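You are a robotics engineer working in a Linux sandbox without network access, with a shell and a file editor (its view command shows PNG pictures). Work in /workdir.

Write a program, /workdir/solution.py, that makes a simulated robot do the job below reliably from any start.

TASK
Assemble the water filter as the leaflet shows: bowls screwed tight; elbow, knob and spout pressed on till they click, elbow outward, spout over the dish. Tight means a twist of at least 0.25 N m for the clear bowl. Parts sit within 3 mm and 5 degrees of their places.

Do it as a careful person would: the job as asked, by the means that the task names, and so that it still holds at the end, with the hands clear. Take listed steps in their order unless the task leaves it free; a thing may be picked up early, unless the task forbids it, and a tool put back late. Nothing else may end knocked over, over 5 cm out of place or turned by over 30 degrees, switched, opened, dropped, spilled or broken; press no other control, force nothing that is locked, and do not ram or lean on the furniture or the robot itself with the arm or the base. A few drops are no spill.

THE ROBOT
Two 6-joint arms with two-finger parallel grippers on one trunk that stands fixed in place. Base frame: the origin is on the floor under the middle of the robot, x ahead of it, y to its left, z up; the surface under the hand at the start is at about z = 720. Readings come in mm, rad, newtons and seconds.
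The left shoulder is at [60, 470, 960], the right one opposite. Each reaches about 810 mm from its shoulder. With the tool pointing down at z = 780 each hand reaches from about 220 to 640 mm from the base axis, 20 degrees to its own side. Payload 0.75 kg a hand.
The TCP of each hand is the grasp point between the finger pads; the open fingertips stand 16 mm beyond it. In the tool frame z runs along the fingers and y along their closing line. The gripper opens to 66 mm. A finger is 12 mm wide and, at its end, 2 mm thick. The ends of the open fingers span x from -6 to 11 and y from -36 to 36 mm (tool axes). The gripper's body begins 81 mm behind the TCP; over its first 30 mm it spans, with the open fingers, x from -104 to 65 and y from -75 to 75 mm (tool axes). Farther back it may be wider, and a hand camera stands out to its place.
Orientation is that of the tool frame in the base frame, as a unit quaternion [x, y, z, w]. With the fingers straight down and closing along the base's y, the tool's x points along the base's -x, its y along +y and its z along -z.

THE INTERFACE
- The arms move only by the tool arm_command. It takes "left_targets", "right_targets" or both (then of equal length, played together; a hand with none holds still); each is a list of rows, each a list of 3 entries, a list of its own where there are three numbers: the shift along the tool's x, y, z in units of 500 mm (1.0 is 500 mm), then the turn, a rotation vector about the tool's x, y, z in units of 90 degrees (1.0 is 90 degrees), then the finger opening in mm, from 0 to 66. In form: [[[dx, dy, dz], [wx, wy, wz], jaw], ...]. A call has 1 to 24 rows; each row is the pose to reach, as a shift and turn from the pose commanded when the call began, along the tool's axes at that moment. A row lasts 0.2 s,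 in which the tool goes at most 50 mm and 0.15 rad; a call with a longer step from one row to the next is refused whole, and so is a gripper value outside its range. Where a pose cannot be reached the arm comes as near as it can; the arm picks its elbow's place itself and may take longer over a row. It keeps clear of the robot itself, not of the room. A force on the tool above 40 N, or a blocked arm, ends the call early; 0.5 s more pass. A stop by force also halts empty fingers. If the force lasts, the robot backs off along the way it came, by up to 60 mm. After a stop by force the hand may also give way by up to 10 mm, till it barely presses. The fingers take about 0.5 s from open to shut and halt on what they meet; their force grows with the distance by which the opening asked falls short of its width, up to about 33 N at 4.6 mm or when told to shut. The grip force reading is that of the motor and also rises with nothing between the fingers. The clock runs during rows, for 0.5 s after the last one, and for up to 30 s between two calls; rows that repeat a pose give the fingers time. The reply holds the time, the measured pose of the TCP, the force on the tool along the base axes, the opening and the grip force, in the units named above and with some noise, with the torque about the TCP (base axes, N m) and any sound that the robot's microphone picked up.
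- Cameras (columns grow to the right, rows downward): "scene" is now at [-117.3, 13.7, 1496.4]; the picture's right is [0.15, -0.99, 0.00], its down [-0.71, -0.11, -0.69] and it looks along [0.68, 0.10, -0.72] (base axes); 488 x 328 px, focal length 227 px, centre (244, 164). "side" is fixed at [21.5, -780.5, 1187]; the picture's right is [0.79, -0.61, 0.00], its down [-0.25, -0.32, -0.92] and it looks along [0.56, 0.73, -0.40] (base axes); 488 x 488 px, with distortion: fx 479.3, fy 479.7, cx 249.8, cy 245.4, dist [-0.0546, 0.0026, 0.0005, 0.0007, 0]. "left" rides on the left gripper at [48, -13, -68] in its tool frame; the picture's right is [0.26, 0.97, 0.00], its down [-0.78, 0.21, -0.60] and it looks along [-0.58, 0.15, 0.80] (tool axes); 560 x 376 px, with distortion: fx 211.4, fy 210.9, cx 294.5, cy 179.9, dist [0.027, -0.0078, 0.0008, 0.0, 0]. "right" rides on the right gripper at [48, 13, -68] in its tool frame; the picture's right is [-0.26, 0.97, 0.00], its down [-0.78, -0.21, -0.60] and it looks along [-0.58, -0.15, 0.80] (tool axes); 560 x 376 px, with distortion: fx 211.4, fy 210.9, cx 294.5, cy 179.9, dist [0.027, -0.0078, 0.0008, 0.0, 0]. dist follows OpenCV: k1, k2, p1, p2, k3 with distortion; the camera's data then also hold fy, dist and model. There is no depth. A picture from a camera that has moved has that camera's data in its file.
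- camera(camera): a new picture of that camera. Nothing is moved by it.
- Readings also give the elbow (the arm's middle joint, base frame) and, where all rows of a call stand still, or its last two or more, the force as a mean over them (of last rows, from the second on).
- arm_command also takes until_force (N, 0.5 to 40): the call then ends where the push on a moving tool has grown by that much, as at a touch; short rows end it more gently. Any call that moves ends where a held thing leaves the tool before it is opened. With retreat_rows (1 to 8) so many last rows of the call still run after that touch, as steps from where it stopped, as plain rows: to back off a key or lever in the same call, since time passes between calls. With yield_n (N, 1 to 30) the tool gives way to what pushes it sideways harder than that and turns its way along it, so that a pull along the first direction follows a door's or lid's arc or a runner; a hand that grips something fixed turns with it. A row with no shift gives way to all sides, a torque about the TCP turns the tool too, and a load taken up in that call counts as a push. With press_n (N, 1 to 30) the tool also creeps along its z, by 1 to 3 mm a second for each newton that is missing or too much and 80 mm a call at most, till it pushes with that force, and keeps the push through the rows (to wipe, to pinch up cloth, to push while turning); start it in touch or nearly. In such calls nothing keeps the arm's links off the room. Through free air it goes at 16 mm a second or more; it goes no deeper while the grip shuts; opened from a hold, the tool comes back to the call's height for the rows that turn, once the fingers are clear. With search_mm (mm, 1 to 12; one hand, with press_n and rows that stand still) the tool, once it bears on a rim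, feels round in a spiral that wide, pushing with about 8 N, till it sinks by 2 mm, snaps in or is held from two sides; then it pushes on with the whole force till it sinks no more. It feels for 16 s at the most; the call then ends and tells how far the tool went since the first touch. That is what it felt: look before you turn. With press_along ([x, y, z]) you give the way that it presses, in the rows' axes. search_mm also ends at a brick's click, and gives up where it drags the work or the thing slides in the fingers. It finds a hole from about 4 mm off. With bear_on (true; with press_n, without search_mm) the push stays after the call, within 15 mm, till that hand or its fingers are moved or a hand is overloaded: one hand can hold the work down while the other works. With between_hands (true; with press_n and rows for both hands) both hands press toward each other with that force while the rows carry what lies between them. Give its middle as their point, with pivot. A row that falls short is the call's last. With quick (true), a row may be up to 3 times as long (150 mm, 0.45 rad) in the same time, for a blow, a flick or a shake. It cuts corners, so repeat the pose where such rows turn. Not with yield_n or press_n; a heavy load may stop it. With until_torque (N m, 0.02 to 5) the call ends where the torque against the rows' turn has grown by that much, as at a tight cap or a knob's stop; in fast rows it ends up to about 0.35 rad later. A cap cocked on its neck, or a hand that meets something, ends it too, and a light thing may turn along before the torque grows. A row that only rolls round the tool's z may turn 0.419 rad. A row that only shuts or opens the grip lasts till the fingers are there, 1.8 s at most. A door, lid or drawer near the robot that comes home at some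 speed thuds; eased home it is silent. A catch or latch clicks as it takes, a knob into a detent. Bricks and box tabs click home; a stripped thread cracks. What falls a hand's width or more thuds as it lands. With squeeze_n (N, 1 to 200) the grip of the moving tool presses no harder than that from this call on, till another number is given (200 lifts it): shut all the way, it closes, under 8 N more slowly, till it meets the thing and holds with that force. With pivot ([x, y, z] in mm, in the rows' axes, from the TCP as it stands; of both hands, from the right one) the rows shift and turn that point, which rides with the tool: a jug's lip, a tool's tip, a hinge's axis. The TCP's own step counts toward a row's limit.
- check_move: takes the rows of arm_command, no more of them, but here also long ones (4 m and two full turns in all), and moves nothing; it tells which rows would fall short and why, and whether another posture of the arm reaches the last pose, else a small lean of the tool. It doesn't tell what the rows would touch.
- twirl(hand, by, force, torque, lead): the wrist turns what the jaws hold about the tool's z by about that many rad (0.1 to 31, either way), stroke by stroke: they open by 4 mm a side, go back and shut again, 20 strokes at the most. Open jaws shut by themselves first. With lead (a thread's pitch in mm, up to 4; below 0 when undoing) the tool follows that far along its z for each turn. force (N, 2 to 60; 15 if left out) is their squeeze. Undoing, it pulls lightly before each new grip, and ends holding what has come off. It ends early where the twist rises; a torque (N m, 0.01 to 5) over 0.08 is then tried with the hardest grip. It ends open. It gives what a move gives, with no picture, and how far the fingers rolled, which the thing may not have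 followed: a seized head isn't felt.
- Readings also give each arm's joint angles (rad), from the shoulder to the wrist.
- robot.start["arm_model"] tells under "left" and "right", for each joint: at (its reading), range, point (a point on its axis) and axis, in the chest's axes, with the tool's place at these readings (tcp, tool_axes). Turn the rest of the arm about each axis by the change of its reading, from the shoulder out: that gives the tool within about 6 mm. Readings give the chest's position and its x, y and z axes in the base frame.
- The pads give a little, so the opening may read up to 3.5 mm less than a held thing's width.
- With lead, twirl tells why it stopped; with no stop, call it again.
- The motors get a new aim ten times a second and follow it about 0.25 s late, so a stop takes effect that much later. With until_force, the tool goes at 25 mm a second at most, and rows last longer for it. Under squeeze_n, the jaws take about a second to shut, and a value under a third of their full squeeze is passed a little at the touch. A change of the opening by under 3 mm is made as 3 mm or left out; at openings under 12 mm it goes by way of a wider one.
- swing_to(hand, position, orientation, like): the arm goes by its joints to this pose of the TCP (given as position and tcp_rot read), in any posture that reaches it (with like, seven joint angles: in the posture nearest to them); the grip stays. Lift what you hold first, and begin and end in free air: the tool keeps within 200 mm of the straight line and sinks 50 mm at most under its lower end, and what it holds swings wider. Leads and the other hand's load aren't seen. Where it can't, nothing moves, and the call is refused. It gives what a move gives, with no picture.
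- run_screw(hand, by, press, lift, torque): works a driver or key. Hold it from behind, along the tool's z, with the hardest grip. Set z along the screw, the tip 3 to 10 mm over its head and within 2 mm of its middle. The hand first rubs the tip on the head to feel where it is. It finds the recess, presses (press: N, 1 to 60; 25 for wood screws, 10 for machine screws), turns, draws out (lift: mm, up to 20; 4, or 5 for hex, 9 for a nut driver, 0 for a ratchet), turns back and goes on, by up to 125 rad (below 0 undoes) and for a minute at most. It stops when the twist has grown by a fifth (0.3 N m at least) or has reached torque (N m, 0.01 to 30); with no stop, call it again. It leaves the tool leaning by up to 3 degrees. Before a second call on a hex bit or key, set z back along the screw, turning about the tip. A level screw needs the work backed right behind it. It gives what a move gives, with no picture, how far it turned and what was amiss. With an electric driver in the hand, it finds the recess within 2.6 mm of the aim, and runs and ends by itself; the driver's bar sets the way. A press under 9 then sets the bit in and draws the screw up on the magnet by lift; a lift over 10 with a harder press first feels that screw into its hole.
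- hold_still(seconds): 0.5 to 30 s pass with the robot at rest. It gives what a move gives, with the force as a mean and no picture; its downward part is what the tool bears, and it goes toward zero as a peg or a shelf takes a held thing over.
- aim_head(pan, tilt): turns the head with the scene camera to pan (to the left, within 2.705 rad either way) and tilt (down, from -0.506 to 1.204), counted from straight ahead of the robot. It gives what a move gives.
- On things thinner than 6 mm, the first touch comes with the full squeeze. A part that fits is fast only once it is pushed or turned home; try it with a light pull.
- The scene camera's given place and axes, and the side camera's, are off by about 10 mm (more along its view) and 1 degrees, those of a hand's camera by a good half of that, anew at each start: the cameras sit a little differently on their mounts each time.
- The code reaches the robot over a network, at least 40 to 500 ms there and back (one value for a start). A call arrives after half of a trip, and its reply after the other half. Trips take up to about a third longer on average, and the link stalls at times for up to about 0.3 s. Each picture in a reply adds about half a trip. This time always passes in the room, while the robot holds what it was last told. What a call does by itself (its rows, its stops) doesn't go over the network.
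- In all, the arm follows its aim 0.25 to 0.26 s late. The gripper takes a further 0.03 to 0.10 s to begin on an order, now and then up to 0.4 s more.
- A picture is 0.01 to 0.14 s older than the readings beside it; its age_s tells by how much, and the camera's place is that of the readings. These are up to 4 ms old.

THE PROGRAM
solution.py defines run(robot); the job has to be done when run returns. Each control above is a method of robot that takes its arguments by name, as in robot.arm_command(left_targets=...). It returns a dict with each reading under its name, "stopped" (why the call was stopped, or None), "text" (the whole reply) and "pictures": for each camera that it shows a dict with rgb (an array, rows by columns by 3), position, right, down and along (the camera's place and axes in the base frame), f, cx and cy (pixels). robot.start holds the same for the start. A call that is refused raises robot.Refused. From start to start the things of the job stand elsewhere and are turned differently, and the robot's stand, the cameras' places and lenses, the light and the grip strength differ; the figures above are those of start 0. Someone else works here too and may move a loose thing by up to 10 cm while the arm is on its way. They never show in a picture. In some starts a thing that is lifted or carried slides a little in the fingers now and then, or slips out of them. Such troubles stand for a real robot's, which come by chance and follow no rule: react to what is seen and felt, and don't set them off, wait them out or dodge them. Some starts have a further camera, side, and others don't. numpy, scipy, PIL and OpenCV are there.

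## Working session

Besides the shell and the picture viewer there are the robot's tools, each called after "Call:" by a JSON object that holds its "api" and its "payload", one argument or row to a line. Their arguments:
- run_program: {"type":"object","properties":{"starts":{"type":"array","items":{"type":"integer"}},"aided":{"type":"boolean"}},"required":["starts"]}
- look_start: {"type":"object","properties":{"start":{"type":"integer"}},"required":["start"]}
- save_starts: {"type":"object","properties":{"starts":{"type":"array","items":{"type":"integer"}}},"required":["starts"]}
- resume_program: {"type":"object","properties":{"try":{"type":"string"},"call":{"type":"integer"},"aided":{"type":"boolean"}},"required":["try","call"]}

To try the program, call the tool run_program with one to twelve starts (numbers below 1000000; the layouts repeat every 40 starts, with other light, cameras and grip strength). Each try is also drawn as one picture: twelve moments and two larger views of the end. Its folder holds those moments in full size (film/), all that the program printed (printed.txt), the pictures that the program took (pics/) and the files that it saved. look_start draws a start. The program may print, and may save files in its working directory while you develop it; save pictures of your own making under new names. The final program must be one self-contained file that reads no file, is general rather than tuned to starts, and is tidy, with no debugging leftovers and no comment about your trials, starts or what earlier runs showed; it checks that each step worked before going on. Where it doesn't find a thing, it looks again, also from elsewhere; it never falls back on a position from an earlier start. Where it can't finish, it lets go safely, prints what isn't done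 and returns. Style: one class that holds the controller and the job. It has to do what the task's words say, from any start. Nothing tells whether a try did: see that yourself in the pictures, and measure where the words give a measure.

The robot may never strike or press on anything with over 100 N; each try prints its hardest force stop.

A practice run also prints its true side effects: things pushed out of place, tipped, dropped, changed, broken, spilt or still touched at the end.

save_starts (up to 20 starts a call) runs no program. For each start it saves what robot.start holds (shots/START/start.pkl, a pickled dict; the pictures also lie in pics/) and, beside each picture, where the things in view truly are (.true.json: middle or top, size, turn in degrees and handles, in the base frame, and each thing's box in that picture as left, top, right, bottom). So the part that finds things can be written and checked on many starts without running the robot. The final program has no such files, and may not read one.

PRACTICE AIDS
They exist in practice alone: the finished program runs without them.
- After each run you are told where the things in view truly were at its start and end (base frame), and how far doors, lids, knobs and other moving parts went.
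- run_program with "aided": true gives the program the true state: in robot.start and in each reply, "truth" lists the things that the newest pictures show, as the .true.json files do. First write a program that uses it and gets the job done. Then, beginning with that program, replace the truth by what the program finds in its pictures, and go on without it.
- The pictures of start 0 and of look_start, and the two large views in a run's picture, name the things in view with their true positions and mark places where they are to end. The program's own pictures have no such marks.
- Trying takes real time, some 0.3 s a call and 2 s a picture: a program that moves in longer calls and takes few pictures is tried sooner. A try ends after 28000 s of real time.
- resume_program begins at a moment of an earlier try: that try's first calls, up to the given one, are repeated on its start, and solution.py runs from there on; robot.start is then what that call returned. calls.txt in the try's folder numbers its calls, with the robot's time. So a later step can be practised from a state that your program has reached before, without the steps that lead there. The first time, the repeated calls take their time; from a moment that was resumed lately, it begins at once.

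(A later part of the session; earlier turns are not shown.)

```bash
cd /workdir && cat dev/src/c_models.py dev/src/d_robot.py
```

```text
# ---------------------------------------------------------------- the things

NECKS = (133.7, 46.5, -40.7)
DECK, NECK_TOP, TRAY, PEG_TOP = 27.5, 42.7, 9.7, 41.4
INLET, TAP, OUTLET, SEAT = (0.2, 198.8), (-27.9, -113.9), (24.25, -114), (0, -185)
CANDLES, PRESS_FITS = ('sediment', 'carbon', 'ceramic'), ('elbow', 'knob', 'spout')
STEPS = [(name, shift([0, y, height])) for names, height in ((3 * ['ring'], DECK), (CANDLES, DECK), (3 * ['bowl'], DECK + 4))
         for name, y in zip(names, NECKS)]
STEPS += [('elbow', shift([*INLET, DECK]) @ spin(2, np.pi / 2)), ('knob', shift([*TAP, DECK])), ('dish', shift([*SEAT, TRAY])),
          ('grid', shift([*SEAT, TRAY + 19])), ('spout', shift([*OUTLET, DECK]) @ spin(2, np.arctan2(*np.subtract(SEAT, OUTLET)[::-1])))]
MOVABLE = {name for name, _ in STEPS} - {'ring'}  # What can be set down on the table and taken anew.
PITCH, TIGHT = 3.0, 0.46  # The bowls' thread, and the twist to be read at the wrist, its friction included.
HOOK = np.radians(12)  # How far a ring is tilted to hook it over its neck.
UPRIGHT = np.eye(4)
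AROUND = np.radians(np.arange(0, 360, 15))
STAND_OFF, LIFT = 55.0, 40.0
REGRASP = 2.5  # The cost of setting a thing down on its way.
PAD, TIP = np.array([2.5, 0, 9]), np.array([2.7, 0, 16])
LOOKOUTS = ((400, 120, 965, -0.5, 0), (490, 130, 1020, -0.4, 0.2), (540, 310, 1020, 0, 0.25), (550, 470, 965, -0.1, 0.1),
            (420, 500, 965, -0.1, 0), (400, 330, 965, 0.1, 0), (230, 170, 965, -0.4, 0), (250, 330, 965, -0.1, -0.1), (250, 470, 965, 0.1, 0))


def bulk(rounds=(), boxes=()):
    """The room that a thing takes: cylinders (foot, axis, length, radius, bore) and boxes (corners)."""
    rounds = [(np.array(foot, float), unit(axis), *sizes) for foot, axis, *sizes in rounds]
    balls, turn = [], np.linspace(0, 2 * np.pi, 10, endpoint=False)
    for foot, axis, length, radius, _ in rounds:
        if length > 2 * radius or radius < 6:
            heights = np.linspace(min(radius, length / 2), max(length - radius, length / 2), int(length / max(radius, 8)) + 1)
            balls += [np.r_[foot + height * axis, radius] for height in heights]
        if radius >= 6:
            rim = carry(frame(foot, axis, axis[[1, 2, 0]]), radius * np.c_[np.cos(turn), np.sin(turn), 0 * turn])
            balls += list(np.c_[np.r_[rim, rim + length * axis], np.zeros(20)])
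    balls += [np.r_[corner, 0] for low, high in boxes for corner in zip(*mesh(*zip(low, high)))]
    return NS(rounds=rounds, boxes=np.reshape(boxes, (-1, 2, 3)), balls=np.array(balls))


def distance(room, points):
    """How far points, given in a thing's frame, are outside of it."""
    beyond = []
    for foot, axis, length, radius, bore in room.rounds:
        height = (points - foot) @ axis
        out = norm(points - foot - height[..., None] * axis)
        beyond.append(np.stack([np.maximum(out - radius, bore - out) if bore else out - radius, np.maximum(-height, height - length)], -1))
    beyond += [np.maximum(low - points, points - high) for low, high in room.boxes]
    return np.min([norm(np.maximum(b, 0)) + np.minimum(b.max(-1), 0) for b in beyond], 0)


def hand_balls(side, width):
    """Balls that cover the hand at this opening, as x, y, z and radius in the tool's frame."""
    balls = [(x, y * (width / 2 + out), 16 - depth, 0.03 * depth)
             for depth in (0, 6, 13, 22, 33, 46, 62) for y in (1, -1) for x in (8 + 0.25 * depth, -3 - 0.36 * depth)
             for out in (0.1 * depth, 2.3 + min(0.435 * depth, 25))]
    balls += [(20, y * (width / 2 + out), -52, 10) for y in (1, -1) for out in (13, 19)]
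    balls += [(x, y, -84, 23) for x in (-14, 8) for y in (-58, -29, 0, 29, 58)]
    balls += [(44, -10 * side, -75, 25), (-96, 0, -111, 28), (-58, 0, -116, 26), (0, 0, -125, 34), (0, 0, -165, 34), (0, 0, -205, 42)]
    return np.array(balls)


def opening_for(width):
    return min(width + 11.5, 66.0)


def grips(point, width, tilts, headings=(0,), pad=8.0, penalty=0.0):
    """Ways to hold a thing, with a point of it between the pads, pad mm beyond the TCP."""
    heading, tilt = np.radians(mesh(headings, tilts))
    return [(T, width, penalty) for T in pointing(np.array(point, float), heading, tilt) @ shift([-2.5, 0, -pad])]


def circle(radius, height, count=8):
    turn = np.linspace(0, 2 * np.pi, count, endpoint=False)
    return np.c_[radius * np.cos(turn), radius * np.sin(turn), np.full(count, height)]


def block(xs, ys, zs):
    return np.c_[tuple(mesh(xs, ys, zs))]


def kind(form, room, probes, holds, rests, rise, mouth, symmetric=True, drop=0.0, clarity=0.4):
    """A kind of part. Its origin is where it meets its seat, and z points up from there.

    At the height rise it is clear of the seat, at mouth it begins to enter, and at drop it is let go.
    clarity is the share of its edges that has to show where it is said to be.
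    """
    poses, widths, penalties = map(np.array, zip(*holds))
    return NS(form=form, room=room, probes=probes, holds=poses, widths=widths, penalties=penalties, rests=rests, rise=rise,
              mouth=mouth, symmetric=symmetric, drop=drop, clarity=clarity, middle=room.balls[:, :3].mean(0))


def lying(height, droop=0.0, roll=0.0):
    return shift(height * Z) @ spin(1, np.radians(90 + droop)) @ spin(2, np.radians(roll))


def ring_kind():
    form = shape(tubes=[(circle(27, 2, 48)[np.arange(-1, 48)], 2.0, 'red')])
    probes = ('red', 2, circle(27, 2, 24)), ('red', -1, circle(18, 2)), ('red', -1, circle(36, 2))
    holds = grips((0, 27, 2), 4, range(-60, 61, 10), (0, 180), pad=12)
    rests = [UPRIGHT, shift(12 * Z), shift(DECK * Z), shift((DECK + 12) * Z) @ spin(1, 0.4)]
    return kind(form, bulk([((0, 0, 0), Z, 4, 29, 25)]), probes, holds, rests, 31, 15, drop=19, clarity=0.55)


def candle_kind(colour):
    form = shape([((0, 0, 0), Z, 4.5, 20.4, 0, 0.7, 'grey', 'f'), ((0, 0, 4.5), Z, 85.5, 19.8, 0, 0, colour, 's'),
                  ((0, 0, 90), Z, 4.5, 20.4, 6.4, 0.7, 'grey grey black', 'tTf')])
    holds = grips((0, 0, 78), 40, range(-90, 91, 10)) + grips((0, 0, 58), 40, range(-90, 91, 15), penalty=0.3)
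    probes = ((colour, 0.7, np.r_[circle(12, 12, 4), circle(12, 36, 4), circle(12, 60, 4)]), ('grey', 0.4, circle(14, 93, 6)),
              ('table', 0.2, circle(32, 0)), (colour, -0.4, circle(34, 12)), ('grey', -0.3, circle(32, 93, 6)))
    return kind(form, bulk([((0, 0, 0), Z, 95, 20.5, 0)]), probes, holds, [UPRIGHT, lying(20.5)], 38, 22)


def bowl_kind():
    form = shape([((0, 0, 0), Z, 16, 29, 24.6, 0.7, 'blue', 'sftFT'), ((0, 0, 16), Z, 83, 26, 25.99, 5, 'glass', 'st')])
    holds = grips((0, 0, 80), 52, range(-100, 101, 10)) + grips((0, 0, 55), 52, range(-105, 106, 15), penalty=0.3)
    holds += grips((0, 0, 32), 52, range(45, 136, 15), pad=10, penalty=1) + grips((0, 0, 8), 58, range(60, 136, 15), penalty=1)
    holds += grips((0, 0, 82), 52, range(-100, 101, 20), pad=12, penalty=1.5)
    probes = (('blue', 1, circle(27, 8, 12)), ('glass', 0.4, np.r_[circle(14, 54, 4), circle(14, 84, 4)]),
              ('blue', -0.5, np.r_[circle(40, 8), circle(14, 54, 4)]))
    room = bulk([((0, 0, 0), Z, 16, 29, 0), ((0, 0, 16), Z, 83, 26, 0)])
    return kind(form, room, probes, holds, [UPRIGHT, lying(29.5, 2)], 104, 11, drop=8, clarity=0.27)


def elbow_kind():
    form = shape([((0, 0, 0), Z, 31, 9.6, 5, 0.7, 'blue', 'sf'), ((0, 0, 24), Z, 10, 9.6, 0, 3, 'blue', 't'),
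                  ((0, 0, 24.8), X, 21.2, 6.1, 0, 0, 'blue', 's'), ((21.2, 0, 24.8), X, 5.1, 7.3, 0, 0.7, 'blue', 'sft')], step=1.5)
    holds = grips((0, 0, 23), 19, range(-70, 71, 10), (0, 180))
    for pad in (11, 13):
        holds += grips((8.3, 0, 24.8), 36, range(-120, 121, 15), (83, 90, 97, -83, -90, -97), pad, pad / 3 - 2.5)
        for turn in np.radians((85, 95, -85, -95)):
            end_to_end = grips((0, 0, 0), 34, range(-45, 46, 15), (0, 180), pad, pad / 3 - 2)
            holds += [(shift(17 * Z) @ spin(0, turn) @ T, *rest) for T, *rest in end_to_end]
    probes = (('blue', 0.6, block((-5, 5), 0, (4, 16, 29))), ('blue', 0.4, block((15, 22), 0, 25)),
              ('blue', -0.9, np.r_[block((-19, 22), 0, 4), block((-19, 36), 0, 25), block((0, 20), 0, 43), [(0, 0, -10)]]))
    return kind(form, bulk([((0, 0, 0), Z, 34, 9.6, 0), ((0, 0, 24.8), X, 26.3, 7.3, 0)]), probes, holds,
                [UPRIGHT, lying(9.6, 2, 85), lying(9.6, 2, -85)], 28, 14, symmetric=False)


def knob_kind():
    form = shape([((0, 0, 0), Z, 21, 14, 0, 1.5, 'green', 'sft')], step=2)
    probes = ('green', 1, circle(8, 18)), ('green', -0.7, circle(24, 18))
    return kind(form, bulk([((0, 0, 0), Z, 21, 14, 0)]), probes, grips((0, 0, 13), 28, range(-70, 71, 10)), [UPRIGHT], 28, 14)


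def dish_kind():
    form = shape([((0, 0, 0), Z, 23.6, 28, 24.3, 0.7, 'slate slate black', 'sftT')])
    probes = ('slate', 1, np.r_[circle(22, 24, 12), circle(22, 6), circle(8, 6, 4)]), ('slate', -0.8, circle(37, 24, 12))
    return kind(form, bulk([((0, 0, 0), Z, 24, 28, 0)]), probes, grips((0, 0, 16), 56, range(-60, 61, 10), pad=10), [UPRIGHT], 22, 6)


def grid_kind():
    form = shape([((0, 0, 5), Z, 9, 28, 0, 0.3, 'table chrome', 't')])
    probes = ('grey', 1, np.r_[circle(23, 13, 12), circle(10, 13, 6)]), ('grey', -0.8, circle(35, 13, 12))
    return kind(form, bulk([((0, 0, 0), Z, 14, 28, 0)]), probes, grips((0, 0, 10), 56, range(-60, 61, 10), pad=12), [UPRIGHT], 22, 5)


def either_way(*angles):
    return [sign * value for sign in (1, -1) for value in angles]


def spout_kind(on_peg=False):
    """The thin stem swings in the fingers, so the spout is set on its peg by its socket, and then turned by its top."""
    x, z = np.array([(0, 37), (0, 130), (9, 142.5), (20, 149.5), (55, 150.5), (71, 144), (75, 131), (75.5, 111)]).T
    tube = np.c_[x, 0 * x, z]
    form = shape([((0, 0, 0), Z, 29, 9.5, 0, 0.7, 'chrome', 'sf'), ((0, 0, 28), Z, 9, 9.5, 0, 8, 'chrome', 't')],
                 tubes=[(tube, 3.85, 'chrome')])
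    room = bulk([((0, 0, 0), Z, 31, 10, 0)] + [(a, b - a, norm(b - a), 4.3, 0) for a, b in zip(tube, tube[1:])])
    if on_peg:
        holds = grips((0, 0, 128), 8, range(-50, 51, 10), (0, 180), 9)
        holds += grips((0, 0, 114), 8, either_way(35, 50, 65), either_way(30, 60, 90, 120, 150), 11, 3)
        holds += grips((0, 0, 46), 8, either_way(35, 50, 65), either_way(30, 60, 90, 120, 150), 11, 8)
    else:
        holds = grips((0, 0, 18), 20, either_way(48, 54, 60, 70, 85, 100, 115), either_way(60, 75, 90, 105, 120), 10.5)
        for piece, pad, penalty in ((shift(48 * Z), 11.5, 1), (shift(80 * Z), 12.5, 1.5), (shift(115 * Z), 13, 2),
                                    (shift([37, 0, 150]) @ spin(1, np.pi / 2), 13.5, 2.5), (shift([75, 0, 122]), 13.5, 3)):
            holds += [(piece @ T, *rest) for T, *rest in grips((0, 0, 0), 8, either_way(55, 72, 90, 108, 125), either_way(78, 90, 102), pad, penalty)]
    core = np.r_[block(0, 0, (8, 22, 45, 60, 75, 90, 105, 120)), tube[2:], [(37, 0, 152)]]
    beside = np.r_[block((-12, 12), 0, (45, 75, 105)), block(37, 0, (140, 164)), block((63, 88), 0, 120)]
    probes = ('chrome', 1, core), ('chrome', -0.8, beside)
    rests = [lying(height, droop, roll) for height, droop in ((11, 2.5), (11, -2), (17, 5), (10.5, -9)) for roll in (90, -90)]
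    return kind(form, room, probes, holds, rests, 28, 14, symmetric=False, clarity=0.36)


def base_kind():
    necks = [((0, y, DECK), Z, NECK_TOP - DECK, 24.5, 21.05) for y in NECKS]
    spigots = [((0, y, DECK), Z, 22.1, 5.9, 0) for y in NECKS]
    pegs = [((*place, DECK), Z, PEG_TOP - DECK, radius, 0) for place, radius in ((INLET, 4.8), (TAP, 3.9), (OUTLET, 6.4))]
    seat = ((*SEAT, TRAY), Z, 6.3, 32, 28.8)
    body, tray = ((-49.9, -141.5, 0), (49.9, 223.5, DECK)), ((-37.8, -223.5, 0), (37.8, -138.5, TRAY))
    form = shape([(*r, 0, 'white white shade', 'T') for r in necks + [seat]] + [(*r, 0, 'shade white', 't') for r in spigots]
                 + [(*r, 0.7, colour, 'st') for r, colour in zip(pegs, ('blue', 'brass', 'shade'))],
                 [(*body, 4.75, 'white'), (*tray, 1, 'white')])
    return NS(form=form, room=bulk(necks + spigots + pegs + [seat], [body, tray]), middle=np.zeros(3))


def fixture(form, room, probes, rest=UPRIGHT):
    return NS(form=form, room=room, probes=probes, rests=[rest], symmetric=False, middle=room.balls[:, :3].mean(0))


def rack_kind():
    plate = (-30.5, -124, 0), (30.5, 124, 4)
    probes = (('wood', 0.7, block((-24, 24), np.linspace(-117, 117, 9), 4)), ('wood', 0.7, block((-24, 0, 24), (-117, 117), 4)),
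              ('wood', -0.8, np.r_[block((-39, 39), (-100, 0, 100), 4), block((-15, 15), (-133, 133), 4)]))
    return fixture(shape(boxes=[(*plate, 0.5, 'wood')]), bulk(boxes=[plate] + [((x - 4, -120, 0), (x + 4, 120, 12)) for x in (-13.5, 13.5)]), probes)


def stand_kind():
    plate, post = ((-29, -90, 0), (29, 90, 7)), ((-14, -78, 0), Z, 114)
    probes = (('wood', 0.6, block((-22, 22), np.linspace(-82, 82, 6), 4)), ('wood', 0.4, block(-14, -78, (36, 60, 84, 102))),
              ('wood', -0.8, np.r_[block((-38, 38), (-60, 0, 60), 4), block((-15, 15), (-99, 99), 4)]))
    room = bulk([(*post, 10, 0), ((8, -5, 0), Z, 21, 6.5, 0), ((8, 54, 0), Z, 21, 4.5, 0)], [plate])
    return fixture(shape([(*post, 9, 0, 1, 'wood', 'st')], [(*plate, 0.5, 'wood')]), room, probes)


def leaflet_kind():
    lines = [(-205 * Y, 205 * Y, -Z, 80, 'grey')] + [(210 * out + 5 * Z, 210 * out + 120 * Z, out, 30, 'grey') for out in (Y, -Y)]
    probes = (('grey', 1, block(0, np.linspace(-200, 200, 11), (13, 40, 101))), ('table', 0.5, block(-9, np.linspace(-200, 200, 11), -4)),
              ('table', 0.5, block(0, (-221, 221), (13, 40))))
    return fixture(shape(lines=lines), bulk(boxes=[((-4, -214, 0), (100, 214, 301))]), probes, spin(1, np.radians(27)))


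KINDS = dict(leaflet=leaflet_kind(), stand=stand_kind(), rack=rack_kind(),
             ring=ring_kind(), sediment=candle_kind('grey'), carbon=candle_kind('black'), ceramic=candle_kind('orange'),
             bowl=bowl_kind(), elbow=elbow_kind(), knob=knob_kind(), dish=dish_kind(), grid=grid_kind(), spout=spout_kind())
ON_PEG = dict(KINDS, spout=spout_kind(on_peg=True))
BASE = base_kind()
BASE.probes = (('white', 1.0, block((-36, 36), np.linspace(-130, 210, 12), DECK)), ('white', 0.2, block((-20, 20), (-170, -205), TRAY)),
               ('table', 0.4, block((-90, 68), np.linspace(-130, 210, 8), DECK)), ('table', 0.3, block((-30, 0, 30), (-250, 244), DECK)))
ON_STAND = shift([8, -5, 7]) @ spin(2, np.arctan2(-73, -22))
UNSEEN = bulk(boxes=[((-500, -900, 0), (500, 900, 170)), ((150, -300, 0), (500, 300, 275))])
BODY = bulk(boxes=[((-400, -700, 750), (158, 700, 835))])
# The robot keeps these balls round its hand off its body.
BODY_GUARD = np.array([(x, side * y, z, radius) for side in (1, -1)
                       for x, y, z, radius in ((0, 25, -9, 53), (-48, 36, -40, 41), (-2, 29, -87, 76), (-107, 31, -101, 35))])


class Trouble(Exception):
    """A step did not work out."""


class OutOfReach(Trouble):
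    """The arm came only as near as it could."""
< truncated lines 243-292 >
...                       orientation=Rotation.from_matrix(T[:3, :3]).as_quat().tolist())
            arm.aim, arm.adrift = aim, False

    def bearing(self, arm):
        """Where each joint stands in its band of friction, from -1 to 1."""
        if arm.adrift:
            return arm.trend
        q = self.joints(arm)
        middle, top = (dot(arm.lag, lag_terms(q, trend)) for trend in (0, 1))
        return np.clip((arm.aim - q - middle) / np.maximum(top - middle, 1e-3), -1, 1)

    def send(self, arm, aims, may_stop=False, **options):
        """Commands these joint angles, one row each. Tells why the arm stopped, if it was meant to feel its way."""
        self.last_arm = arm
        T = links(arm.root, np.r_[[arm.aim], aims])[-1]
        steps = untwist(inv(T[:-1]) @ T[1:])
        parts = np.maximum(norm(steps[:, :3]) / 48, norm(steps[:, 3:]) / 0.14).astype(int) + 1
        aims = np.concatenate([np.linspace(a, b, n + 1)[1:] for a, b, n in zip([arm.aim, *aims], aims, parts)])
        for first in range(0, len(aims), 24):
            batch = aims[first:first + 24]
            steps = untwist(inv(links(arm.root, arm.aim)[-1]) @ links(arm.root, batch)[-1])
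            rows = [[(step[:3] / 500).tolist(), (step[3:] / (np.pi / 2)).tolist(), float(arm.jaw)] for step in steps]
            self.reply = self.robot.arm_command(**{arm.name + '_targets': rows}, **options)
            arm.aim = batch[-1]
            if 'out of reach' in self.reply['text']:
                arm.aim, arm.adrift = self.joints(arm), True
                self.swing(arm, arm.aim)
                raise OutOfReach('the arm cannot go there')
            if self.reply['stopped']:
                arm.aim, arm.adrift = self.joints(arm), True
                if 'left the tool' in self.reply['stopped'] or not (may_stop or options):
                    raise Trouble(self.reply['stopped'])
                return self.reply['stopped']
        return None

    def follow(self, arm, path, pace=40.0, afresh=False, **options):
        """Follows a fine path of joint readings, easing in and out and making up for sag and friction.

        Afresh, the aims come from the model of the lag alone; else they go on from the last aim.
        """
        path = np.r_[[self.joints(arm)], path]
        T = links(arm.root, path)[-1]
        steps = untwist(inv(T[:-1]) @ T[1:])
        effort = np.max([norm(steps[:, :3]) / pace, norm(steps[:, 3:]) / 0.11, np.abs(np.diff(path, axis=0)).max(1) / 0.13], 0)
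        effort = np.r_[0, np.cumsum(effort + 1e-9)]
        count = int(effort[-1] + 3) if effort[-1] > 0.5 else 1
        speed = np.minimum(3, np.minimum(np.arange(count + 1), count + 1 - np.arange(count + 1)))
        rows = np.stack([np.interp(np.cumsum(speed) / speed.sum() * effort[-1], effort, q) for q in path.T], 1)
        trends = [self.bearing(arm)]
        for step in np.diff(rows, axis=0):
            trends.append(np.clip(trends[-1] + step / 0.002, -1, 1))
        terms, arm.trend = lag_terms(rows, np.array(trends)), trends[-1]
        aims = rows + dot(arm.lag, terms)
        fade = np.minimum(np.arange(count)[:, None] / 3, 1) if afresh else 0
        stopped = self.send(arm, aims[1:] + (arm.aim - aims[0]) * (1 - fade), **options)
        if afresh and count > 4 and not (stopped or arm.adrift):
            arm.lag_info += terms[-1][:, :, None] * terms[-1][:, None]
            gain = np.linalg.solve(arm.lag_info, terms[-1][..., None])[..., 0]
            arm.lag += gain * np.clip(rows[-1] - self.joints(arm), -0.01, 0.01)[:, None]
        return stopped

    def glide(self, arm, goal, pace=15.0, **options):
        """Moves the tool straight to a pose."""
        return self.follow(arm, self.line(arm, self.tool(arm), goal), pace, **options)

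    def settle(self, arm, goal, point, axis, across=0.6):
        """Brings a point that rides with the tool to its place at the goal, most exactly across the axis.

        The big joints stick and slip, above all when they turn back, so small errors are left to the wrist.
        """
        weights = np.r_[np.diag([3.0, 3, 0.7]) @ frame(np.zeros(3), axis, axis[[1, 2, 0]] + 0.1)[:3, :3].T @ np.eye(3, 6),
                        50 * np.eye(3, 6, 3)]

        def error(q):
            T = self.tool(arm, q)
            return np.concatenate([carry(goal, point) - carry(T, point), untwist(goal @ inv(T))[..., 3:]], -1)

        for attempt in range(6):
            q = self.joints(arm)
            miss, wanted = error(q), self.solve(arm, goal) - q
            free = np.abs(wanted) > np.where(wanted * self.bearing(arm) > 0, [4, 3, 6, 0, 0, 0], [8, 6, 12, 0, 0, 0]) * 1e-3
            there = norm(cross(miss[:3], axis)) < across * (1 + attempt / 5) and not free[:3].any()
            if there or norm(self.reading(arm, 'wrist_force')) > 14:
                break
            J = weights @ (miss - error(q + 1e-4 * np.eye(6))).T * 1e4 * free
            self.follow(arm, [q + 0.85 * np.linalg.solve(J.T @ J + 400 * np.eye(6), J.T @ weights @ miss)])
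        self.note('settled', attempt, error(self.joints(arm)) * [1, 1, 1, 57, 57, 57])

    def arrive(self, arm, goal, point, way, across=0.6):
        """Comes to a pose along a way, stopping short at first so that no joint has to turn back."""
        self.glide(arm, shift(-3.5 * way) @ goal, 8)
        self.settle(arm, goal, point, way, across)

    def relax(self, arm):
        """Aims at where the arm is, so that it stops pushing."""
        q = self.joints(arm)
        self.send(arm, np.tile(q + dot(arm.lag, lag_terms(q, 0)), (2, 1)))

    def press(self, arm, force, rows, aside=np.zeros(3), **options):
        """Pushes straight down with this force, moving aside meanwhile."""
        aims = joints_for(arm.root, shift(np.linspace(0 * aside, aside, rows)) @ links(arm.root, arm.aim)[-1])
        self.send(arm, aims, press_n=force, press_along=(-self.tool(arm)[2, :3]).tolist(), **options)
        arm.adrift = True

    def rock(self, arm, point):
        """Presses down while the hand rights itself about a point and leans back, which frees a load that is wedged on its peg."""
        tool, swing = self.tool(arm), np.radians(18 - np.abs(np.r_[-15:19:3, 18]))
        poses = links(arm.root, arm.aim)[-1] @ shift(point) @ spin(1, -np.sign(tool[2, 0]) * swing) @ shift(-point)
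        self.send(arm, joints_for(arm.root, poses), press_n=6, press_along=(-tool[2, :3]).tolist())
        arm.adrift = True

    def push_till_click(self, arm, point):
        """Pushes straight down at a point of the tool, ever harder. Tells whether something clicked.

        Each joint's aim leads by what that joint gives, so that no sideways force builds up.
        """
        start, top, lead = arm.aim, self.tool(arm)[2, 3], -GIVE * leverage(self.joints(arm), point)
        for force in (10, 18, 24, 29, 33, 35):
            more = np.clip(force - self.reading(arm, 'wrist_force')[2], 2, 10)
            stopped = self.send(arm, arm.aim + np.minimum(np.arange(1, 6) / 3, 1)[:, None] * more * lead, may_stop=True)
            clicked = any(sound in self.reply['text'] for sound in ('snap', 'click'))
            self.note('push', force, self.reading(arm, 'wrist_force'), self.tool(arm)[:3, 3], clicked, stopped)
            if clicked or stopped or self.tool(arm)[2, 3] < top - 14:
                break
        if not stopped:
            self.send(arm, np.linspace(arm.aim, start, 4)[1:])
        return clicked

    def twist_felt(self, arm):
        """The torque against a clockwise roll of the hand."""
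        return -self.reading(arm, 'moment') @ self.read_pose(arm)[:3, 2]

    def line(self, arm, start, goal):
        """The joint readings along a straight way of the tool."""
        step = untwist(inv(start) @ goal)
        count = int(max(norm(step[:3]) / 6, norm(step[3:]) / 0.04)) + 1
        return self.solve(arm, start @ twist(np.linspace(0, 1, count + 1)[1:, None] * step))

    def set_jaw(self, arm, opening, rows=1, **options):
        arm.jaw = opening
        self.send(arm, np.tile(arm.aim, (rows, 1)), **options)

    # ------------------------------------------------------------ looking

    def look(self, camera):
        """A new view from a hand or, with None, from the head."""
        name = camera.name if camera else 'scene'
        picture = self.robot.camera(camera=name)['pictures'][name]
        if name not in self.tables:
            self.tables[name] = table_colour(picture['rgb'])
        view = make_view(picture, self.tables[name])
        if camera:
            view.arm, view.width = camera, self.reading(camera, 'width')
            view.q = joints_for(camera.root, view.pose @ inv(camera.given_mount))
            view.tool = self.tool(camera, view.q)
            view.pose = view.tool @ camera.mount
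            mask_fingers(view, camera.mount, view.width)
        return view

    def look_from(self, arm, q):
        """A view from this posture, or from as near to it as the arm comes."""
        with suppress(OutOfReach):
            self.travel(arm, q)
        return self.look(arm)

    def calibrate_mount(self, arm):
        """Finds the camera's true place on the hand from the outlines of the fingers."""
        views = []
        for opening in (20, 42, 66):
            self.set_jaw(arm, opening, 3)
            views.append(self.look(arm))
            views[-1].free[:], views[-1].pose = 1, np.eye(4)
        forms, known, results = [finger_shape(view.width) for view in views], belief((5, 5, 10), 0.7), []
        for depth in (0, -14, 14):
            error = np.r_[0, 0, depth, 0, 0, 0.0]
            for reach in (45, 40, 30, 20, 14, 10, 6, 4, 3, 2):
                T, info, pull, hits = inv(arm.mount @ twist(error)), known, -known @ error, []
                for view, form in zip(views, forms):
                    edges = find_edges(view, form, T, reach)
                    miss, J = misses(view, edges, T)
                    slope = J[:, :3] @ T[:3, :3].T
                    J = -np.c_[slope, cross(carry(T, edges.points), slope)]
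                    weighted = J.T * edges.weight / ((1 + (2 * miss / reach) ** 2) * (0.7 + 0.15 * reach)) ** 2
                    info, pull = info + weighted @ J, pull + weighted @ miss
                    hits += list((edges.weight > 0) & (np.abs(miss) < 1))
                error += np.linalg.solve(info, pull)
            results.append((np.mean(hits), error))
        share, error = max(results, key=lambda result: result[0])
        self.note('mount', arm.name, share, error * [1, 1, 1, 100, 100, 100])
        if share > 0.6:
            arm.mount = arm.mount @ twist(error)
        return share > 0.6

    def sight_base(self, view, result):
        """Adds a sighting of the base and refits the errors of both arms and the base's place to all."""
        spread = 3 * np.linalg.inv(result.info + belief(50, 10)) + np.linalg.inv(belief(0.5, 0.12))
        self.sightings.append((view.arm.side, view.q, inv(view.arm.mount @ inv(view.pose) @ result.pose),
                               np.linalg.cholesky(np.linalg.inv(spread)).T))
        sides, q, seen, weights = map(np.array, zip(*self.sightings))

        def residuals(x):
            base, out = shift([x[0], x[1], TABLE]) @ spin(2, x[2]), np.zeros((len(q), 6))
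            for arm, errors in zip(self.arms, x[3:].reshape(2, -1)):
                own = sides == arm.side
                if own.any():
                    out[own] = untwist(seen[own] @ inv(self.tool(arm, q[own], errors)) @ base)
            return dot(weights, out[:, None])

        x = np.r_[self.base[:2, 3], yaw_of(self.base), self.arms[0].errors, self.arms[1].errors]
        known = np.diag(np.r_[0, 0, 0, ERROR_SPREAD ** -2, ERROR_SPREAD ** -2])
        for scale in (100, 5, 3):
            miss = residuals(x)
            J = np.stack([1e4 * (residuals(x + 1e-4 * e) - miss).ravel() for e in np.eye(len(x))], 1)
            weighted = J.T * np.repeat(1 / (1 + dot(miss, miss) / scale ** 2), 6)
            x = x - np.linalg.solve(weighted @ J + known, weighted @ miss.ravel() + known @ x)
        self.base = shift([x[0], x[1], TABLE]) @ spin(2, x[2])
        self.arms[0].errors, self.arms[1].errors = x[3:].reshape(2, -1)

    def spot_base(self, views):
        """Roughly where the base is."""
        for _, pose in best_of(match(chart(views), BASE, UPRIGHT, np.radians(np.arange(-30, 31, 3)), 1), 1):
            return pose
        raise Trouble('the base is nowhere to be seen')

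    def calibrate_arm(self, arm):
        """Looks at the base from many postures, to learn how the arm's readings err."""
        targets = carry(self.base, block(0, np.arange(-90, 91, 10) + 40 * arm.side, DECK))
        good, tour = 0, self.viewpoints(arm, targets, 14)[::-1]
        while tour and good < 10:
            view = self.look_from(arm, tour.pop(int(np.argmin(norm(tour - self.joints(arm)))) if good else -1))
            if good < 3:
                starts = [self.base @ shift([x, y, 0]) for x, y in zip(*mesh((0, -30, 30) if not good else 0, (0, -24, 24, -48, 48)))]
                result = max((fit([view], BASE.form, T, belief(15, 4), (24, 16, 10, 6, 4)) for T in starts), key=lambda r: r.count)
                result = fit([view], BASE.form, result.pose, belief(50, 10), (4, 3, 2))
            else:
                result = fit([view], BASE.form, self.base, belief(15, 4), (14, 8, 5, 3, 2))
            self.note('view', arm.name, result.share, result.count, untwist(inv(self.base) @ result.pose) * [1, 1, 1, 57, 57, 57])
            if result.share > 0.65 and result.count > 120:
                self.sight_base(view, result)
                good += 1
        if good < 5:
            raise Trouble(f'the {arm.name} camera does not make out the base')
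        self.note('errors', arm.name, arm.errors * np.repeat([1, 57, 57, 1, 57], 3), self.base[:3, 3])

    def overview(self, arm, vary=0.0):
        """Views of this arm's half of the table from high above, from varied places if asked."""
        views, arm.jaw = [], 66.0
        for x, y, z, heading, tilt in LOOKOUTS:
            change = vary * self.random.uniform((-0.04, -0.06, 0, 0, -0.1, -0.5), (0.04, 0, 0, 0, 0.1, 0.5))
            views.append(self.look_from(arm, self.solve(arm, pointing([x, y * arm.side, z], heading * arm.side, tilt)) + change))
        return views

    def calibrate(self):
        """Learns how the hands and their cameras truly lie. Returns views of the whole table."""
        self.sightings = []
        for arm in self.arms:
            self.swing(arm, arm.home)
        self.base = self.spot_base([self.look(None)])
        self.unseen = [(UNSEEN, self.base)]
        views = []
        for arm in self.arms:
            self.calibrate_mount(arm)
            self.calibrate_arm(arm)
            views += self.overview(arm)
        for view in views:
            view.pose = self.tool(view.arm, view.q) @ view.arm.mount
        return views

    def note(self, *words, **extra):
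        pass
```

```bash
cd /workdir && sed -n 1,62p dev/src/d_robot.py; cat dev/src/e_find.py
```

```text
class Trouble(Exception):
    """A step did not work out."""


class OutOfReach(Trouble):
    """The arm came only as near as it could."""


class FilterAssembly:
    """The controller of the two arms and the job that they do."""

    def __init__(self, robot):
        self.robot, self.reply = robot, robot.start
        self.arms = [self.new_arm(name, side) for name, side in SIDES.items()]
        self.tables, self.sightings, self.base, self.things, self.unseen = {}, [], None, [], []
        self.table = self.last_arm = None
        self.random = np.random.default_rng(0)

    def new_arm(self, name, side):
        arm = NS(name=name, side=side, root=np.array([60, 470 * side, 960.0]), errors=np.zeros(15), jaw=66.0, load=None,
                 home=np.array([0.15 * side, -0.25, 1.95, 0, 1.35, 0]), adrift=True, trend=np.zeros(6),
                 lag=LAG.copy(), lag_info=np.tile(np.diag([1, 10, 4, 100.0]), (6, 1, 1)))
        arm.mount = arm.given_mount = inv(self.read_pose(arm)) @ camera_pose(self.reply['pictures'][name])
        arm.aim = self.joints(arm)
        return arm

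    # ------------------------------------------------------------ where the arms are

    def reading(self, arm, name):
        return np.array(self.reply[f'{arm.name}_{name}'], float)

    def read_pose(self, arm):
        return twist(np.r_[self.reading(arm, 'position'), Rotation.from_quat(self.reading(arm, 'tcp_rot')).as_rotvec()])

    def joints(self, arm):
        """The joint readings, from the tool's pose, which is read more finely than they are."""
        return joints_for(arm.root, self.read_pose(arm))

    def tool(self, arm, q=None, errors=None):
        """Where the tool truly is at these joint readings, or now."""
        q, errors = self.joints(arm) if q is None else q, arm.errors if errors is None else errors
        return links(arm.root + errors[:3], q + errors[3:9])[-1] @ twist(errors[9:])

    def solve(self, arm, T):
        """The joint readings that truly give the tool poses T."""
        return joints_for(arm.root + arm.errors[:3], T @ inv(twist(arm.errors[9:]))) - arm.errors[3:9]

    # ------------------------------------------------------------ moving

    def swing(self, arm, q):
        """Goes to q through free air and thereby learns the commanded pose anew."""
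        aim = q + dot(arm.lag, lag_terms(q, 0))
        T = links(arm.root, aim)[-1]
        with suppress(self.robot.Refused):
            self.reply = self.robot.swing_to(hand=arm.name, position=T[:3, 3].tolist(),
                                             orientation=Rotation.from_matrix(T[:3, :3]).as_quat().tolist())
            arm.aim, arm.adrift = aim, False

    def bearing(self, arm):
        """Where each joint stands in its band of friction, from -1 to 1."""

    # ------------------------------------------------------------ finding things

    def named(self, name):
        return [thing for thing in self.things if thing.name == name]

    @staticmethod
    def nearest_views(views, room, pose, count=4):
        """The views that show most of a thing, from closest by."""
        points = carry(pose, room.balls[:, :3])
        worth = [visibility(view, points) ** 2 / norm(view.pose[:3, 3] - points.mean(0)) for view in views]
        return [views[i] for i in np.argsort(worth)[::-1][:count] if worth[i] > 0] or views[:1]

    def may_rest(self, thing, pose, slack):
        """Whether this place is not taken by anything else."""
        kind = thing.kind
        if min(norm((carry(pose, kind.middle) - arm.root)[:2]) for arm in self.arms) > 800 and thing.name != 'leaflet':
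            return False
        for other in self.things:
            if other is not thing and other.pose is not None:
                apart = 100 if {thing.name, other.name} == {'rack', 'stand'} else 25 * (other.name == thing.name)
                if norm(carry(other.pose, other.kind.middle) - carry(pose, kind.middle)) < apart:
                    return False
        cores = [foot + axis * length / 2 for foot, axis, length, _, bore in kind.room.rounds if not bore]
        points = carry(pose, np.vstack([kind.room.balls[:, :3], kind.probes[0][2]] + cores))
        points[:, 2] = np.maximum(points[:, 2], TABLE)
        return self.gaps(points, 0, self.obstacles([thing])).min() > -slack

    def candidates(self, thing, views, table, count):
        """Fits of a thing at its likeliest places, the best first."""
        kind, found, results = thing.kind, [], []
        for rest in kind.rests:
            step = 360 if kind.symmetric and rest[2, 2] > 0.99 else 4 if np.ptp(kind.room.balls[:, :3]) > 130 else 15
            spots = match(table, kind, rest, np.radians(np.arange(0, 360, step)), 4 + count, self.table)
            found += best_of([(score, pose) for score, pose in best_of(spots, 32) if self.may_rest(thing, pose, 10)], 2 + 4 * count)
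        found = best_of(found, 6 + 6 * count)
        if thing.name == 'spout':
            found += [(0.6, stand.pose @ ON_STAND) for stand in self.named('stand') if stand.pose is not None]
        for score, pose in found:
            near = self.nearest_views(views, kind.room, pose)
            leeway = dict(spout=6, elbow=5, ring=4).get(thing.name, 1.5)
            result = self.refit(near, thing, pose, (10, leeway), (leeway, 10), (7, 5, 3, 2))
            result = self.refit(near, thing, result.pose, (10, leeway), (leeway, 10), (4, 3, 2))
            result.worth = result.count / (result.count / max(result.share, 0.01) + 15) + 0.5 * score
            results.append(result)
        return sorted(results, key=lambda result: -result.worth)

    def locate(self, things, views, table):
        """Seeks these things on a chart of the views. Those not found are left without a pose."""
        for thing in things:
            thing.pose = None
        for name in KINDS:
            wanted = [thing for thing in things if thing.name == name]
            for result in self.candidates(wanted[0], views, table, len(wanted)) if wanted else ():
                if wanted and result.share > 0.42 and result.worth > 0.68 and self.may_rest(wanted[0], result.pose, 5):
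                    self.note('found', name, result.worth, result.share, untwist(result.pose))
                    wanted.pop(0).pose = result.pose

    def viewpoints(self, arm, targets, count, away=(170, 260)):
        """Free and widely differing postures from which the hand's camera sees these targets."""
        targets = targets[self.random.integers(len(targets), size=900)]
        heading, tilt, roll, away = self.random.uniform((-1.0, -0.1, -1.2, away[0]), (1.0, 0.7, 1.2, away[1]), (900, 4)).T
        heading += np.arctan2(*(targets - arm.root).T[1::-1])
        q = self.solve(arm, pointing(targets, heading, tilt, roll) @ shift(away[:, None] * -Z))
        q = q[((q > LOW + 0.1) & (q < HIGH - 0.1)).all(1) & (np.abs(q[:, 5]) < 1.9) & (self.body_gap(arm, q) > 20)]
        q = q[(self.clearance(arm, q, self.swept_balls(arm), self.obstacles() + self.unseen) > 20) & (self.tool(arm, q)[:, 2, 3] > TABLE + 140)]
        tour = [q[np.argmin(norm(q - np.median(q, 0)))]] if len(q) else []
        while 0 < len(tour) < count:
            tour.append(q[np.argmax(norm((q[:, None] - tour) * [3, 2, 2, 1, 1.5, 0.7]).min(1))])
        return tour

    def views_of(self, place, count, scatter=0.0, away=(170, 260)):
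        """Views of a place by the hand on its side."""
        arm = min(self.arms, key=lambda arm: norm(arm.root - place))
        arm.jaw = 66.0
        return [self.look_from(arm, q) for q in self.viewpoints(arm, place + circle(scatter, 0), count, away)]

    def survey(self, things, views=None):
        """Seeks these things on the whole table, in new views as long as any is missing."""
        for _ in range(3):
            views = views or [view for arm in self.arms for view in self.overview(arm, 1.0)]
            table = chart(views)
            self.table = table_top(table) if self.table is None else self.table
            self.locate(things, views, table)
            things, views = [thing for thing in things if thing.pose is None], None
            if not things:
                return

    def seek(self, thing):
        """Finds a thing again that is no longer where it was, close by or else anywhere."""
        if thing.pose is not None:
            place = np.r_[carry(thing.pose, thing.kind.middle)[:2], TABLE + 20]
            views = self.views_of(place, 4, 50, (200, 280))
            self.locate([thing], views, chart(views, place[:2] - 240, place[:2] + 240))
        if thing.pose is None:
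            self.survey([thing])
```

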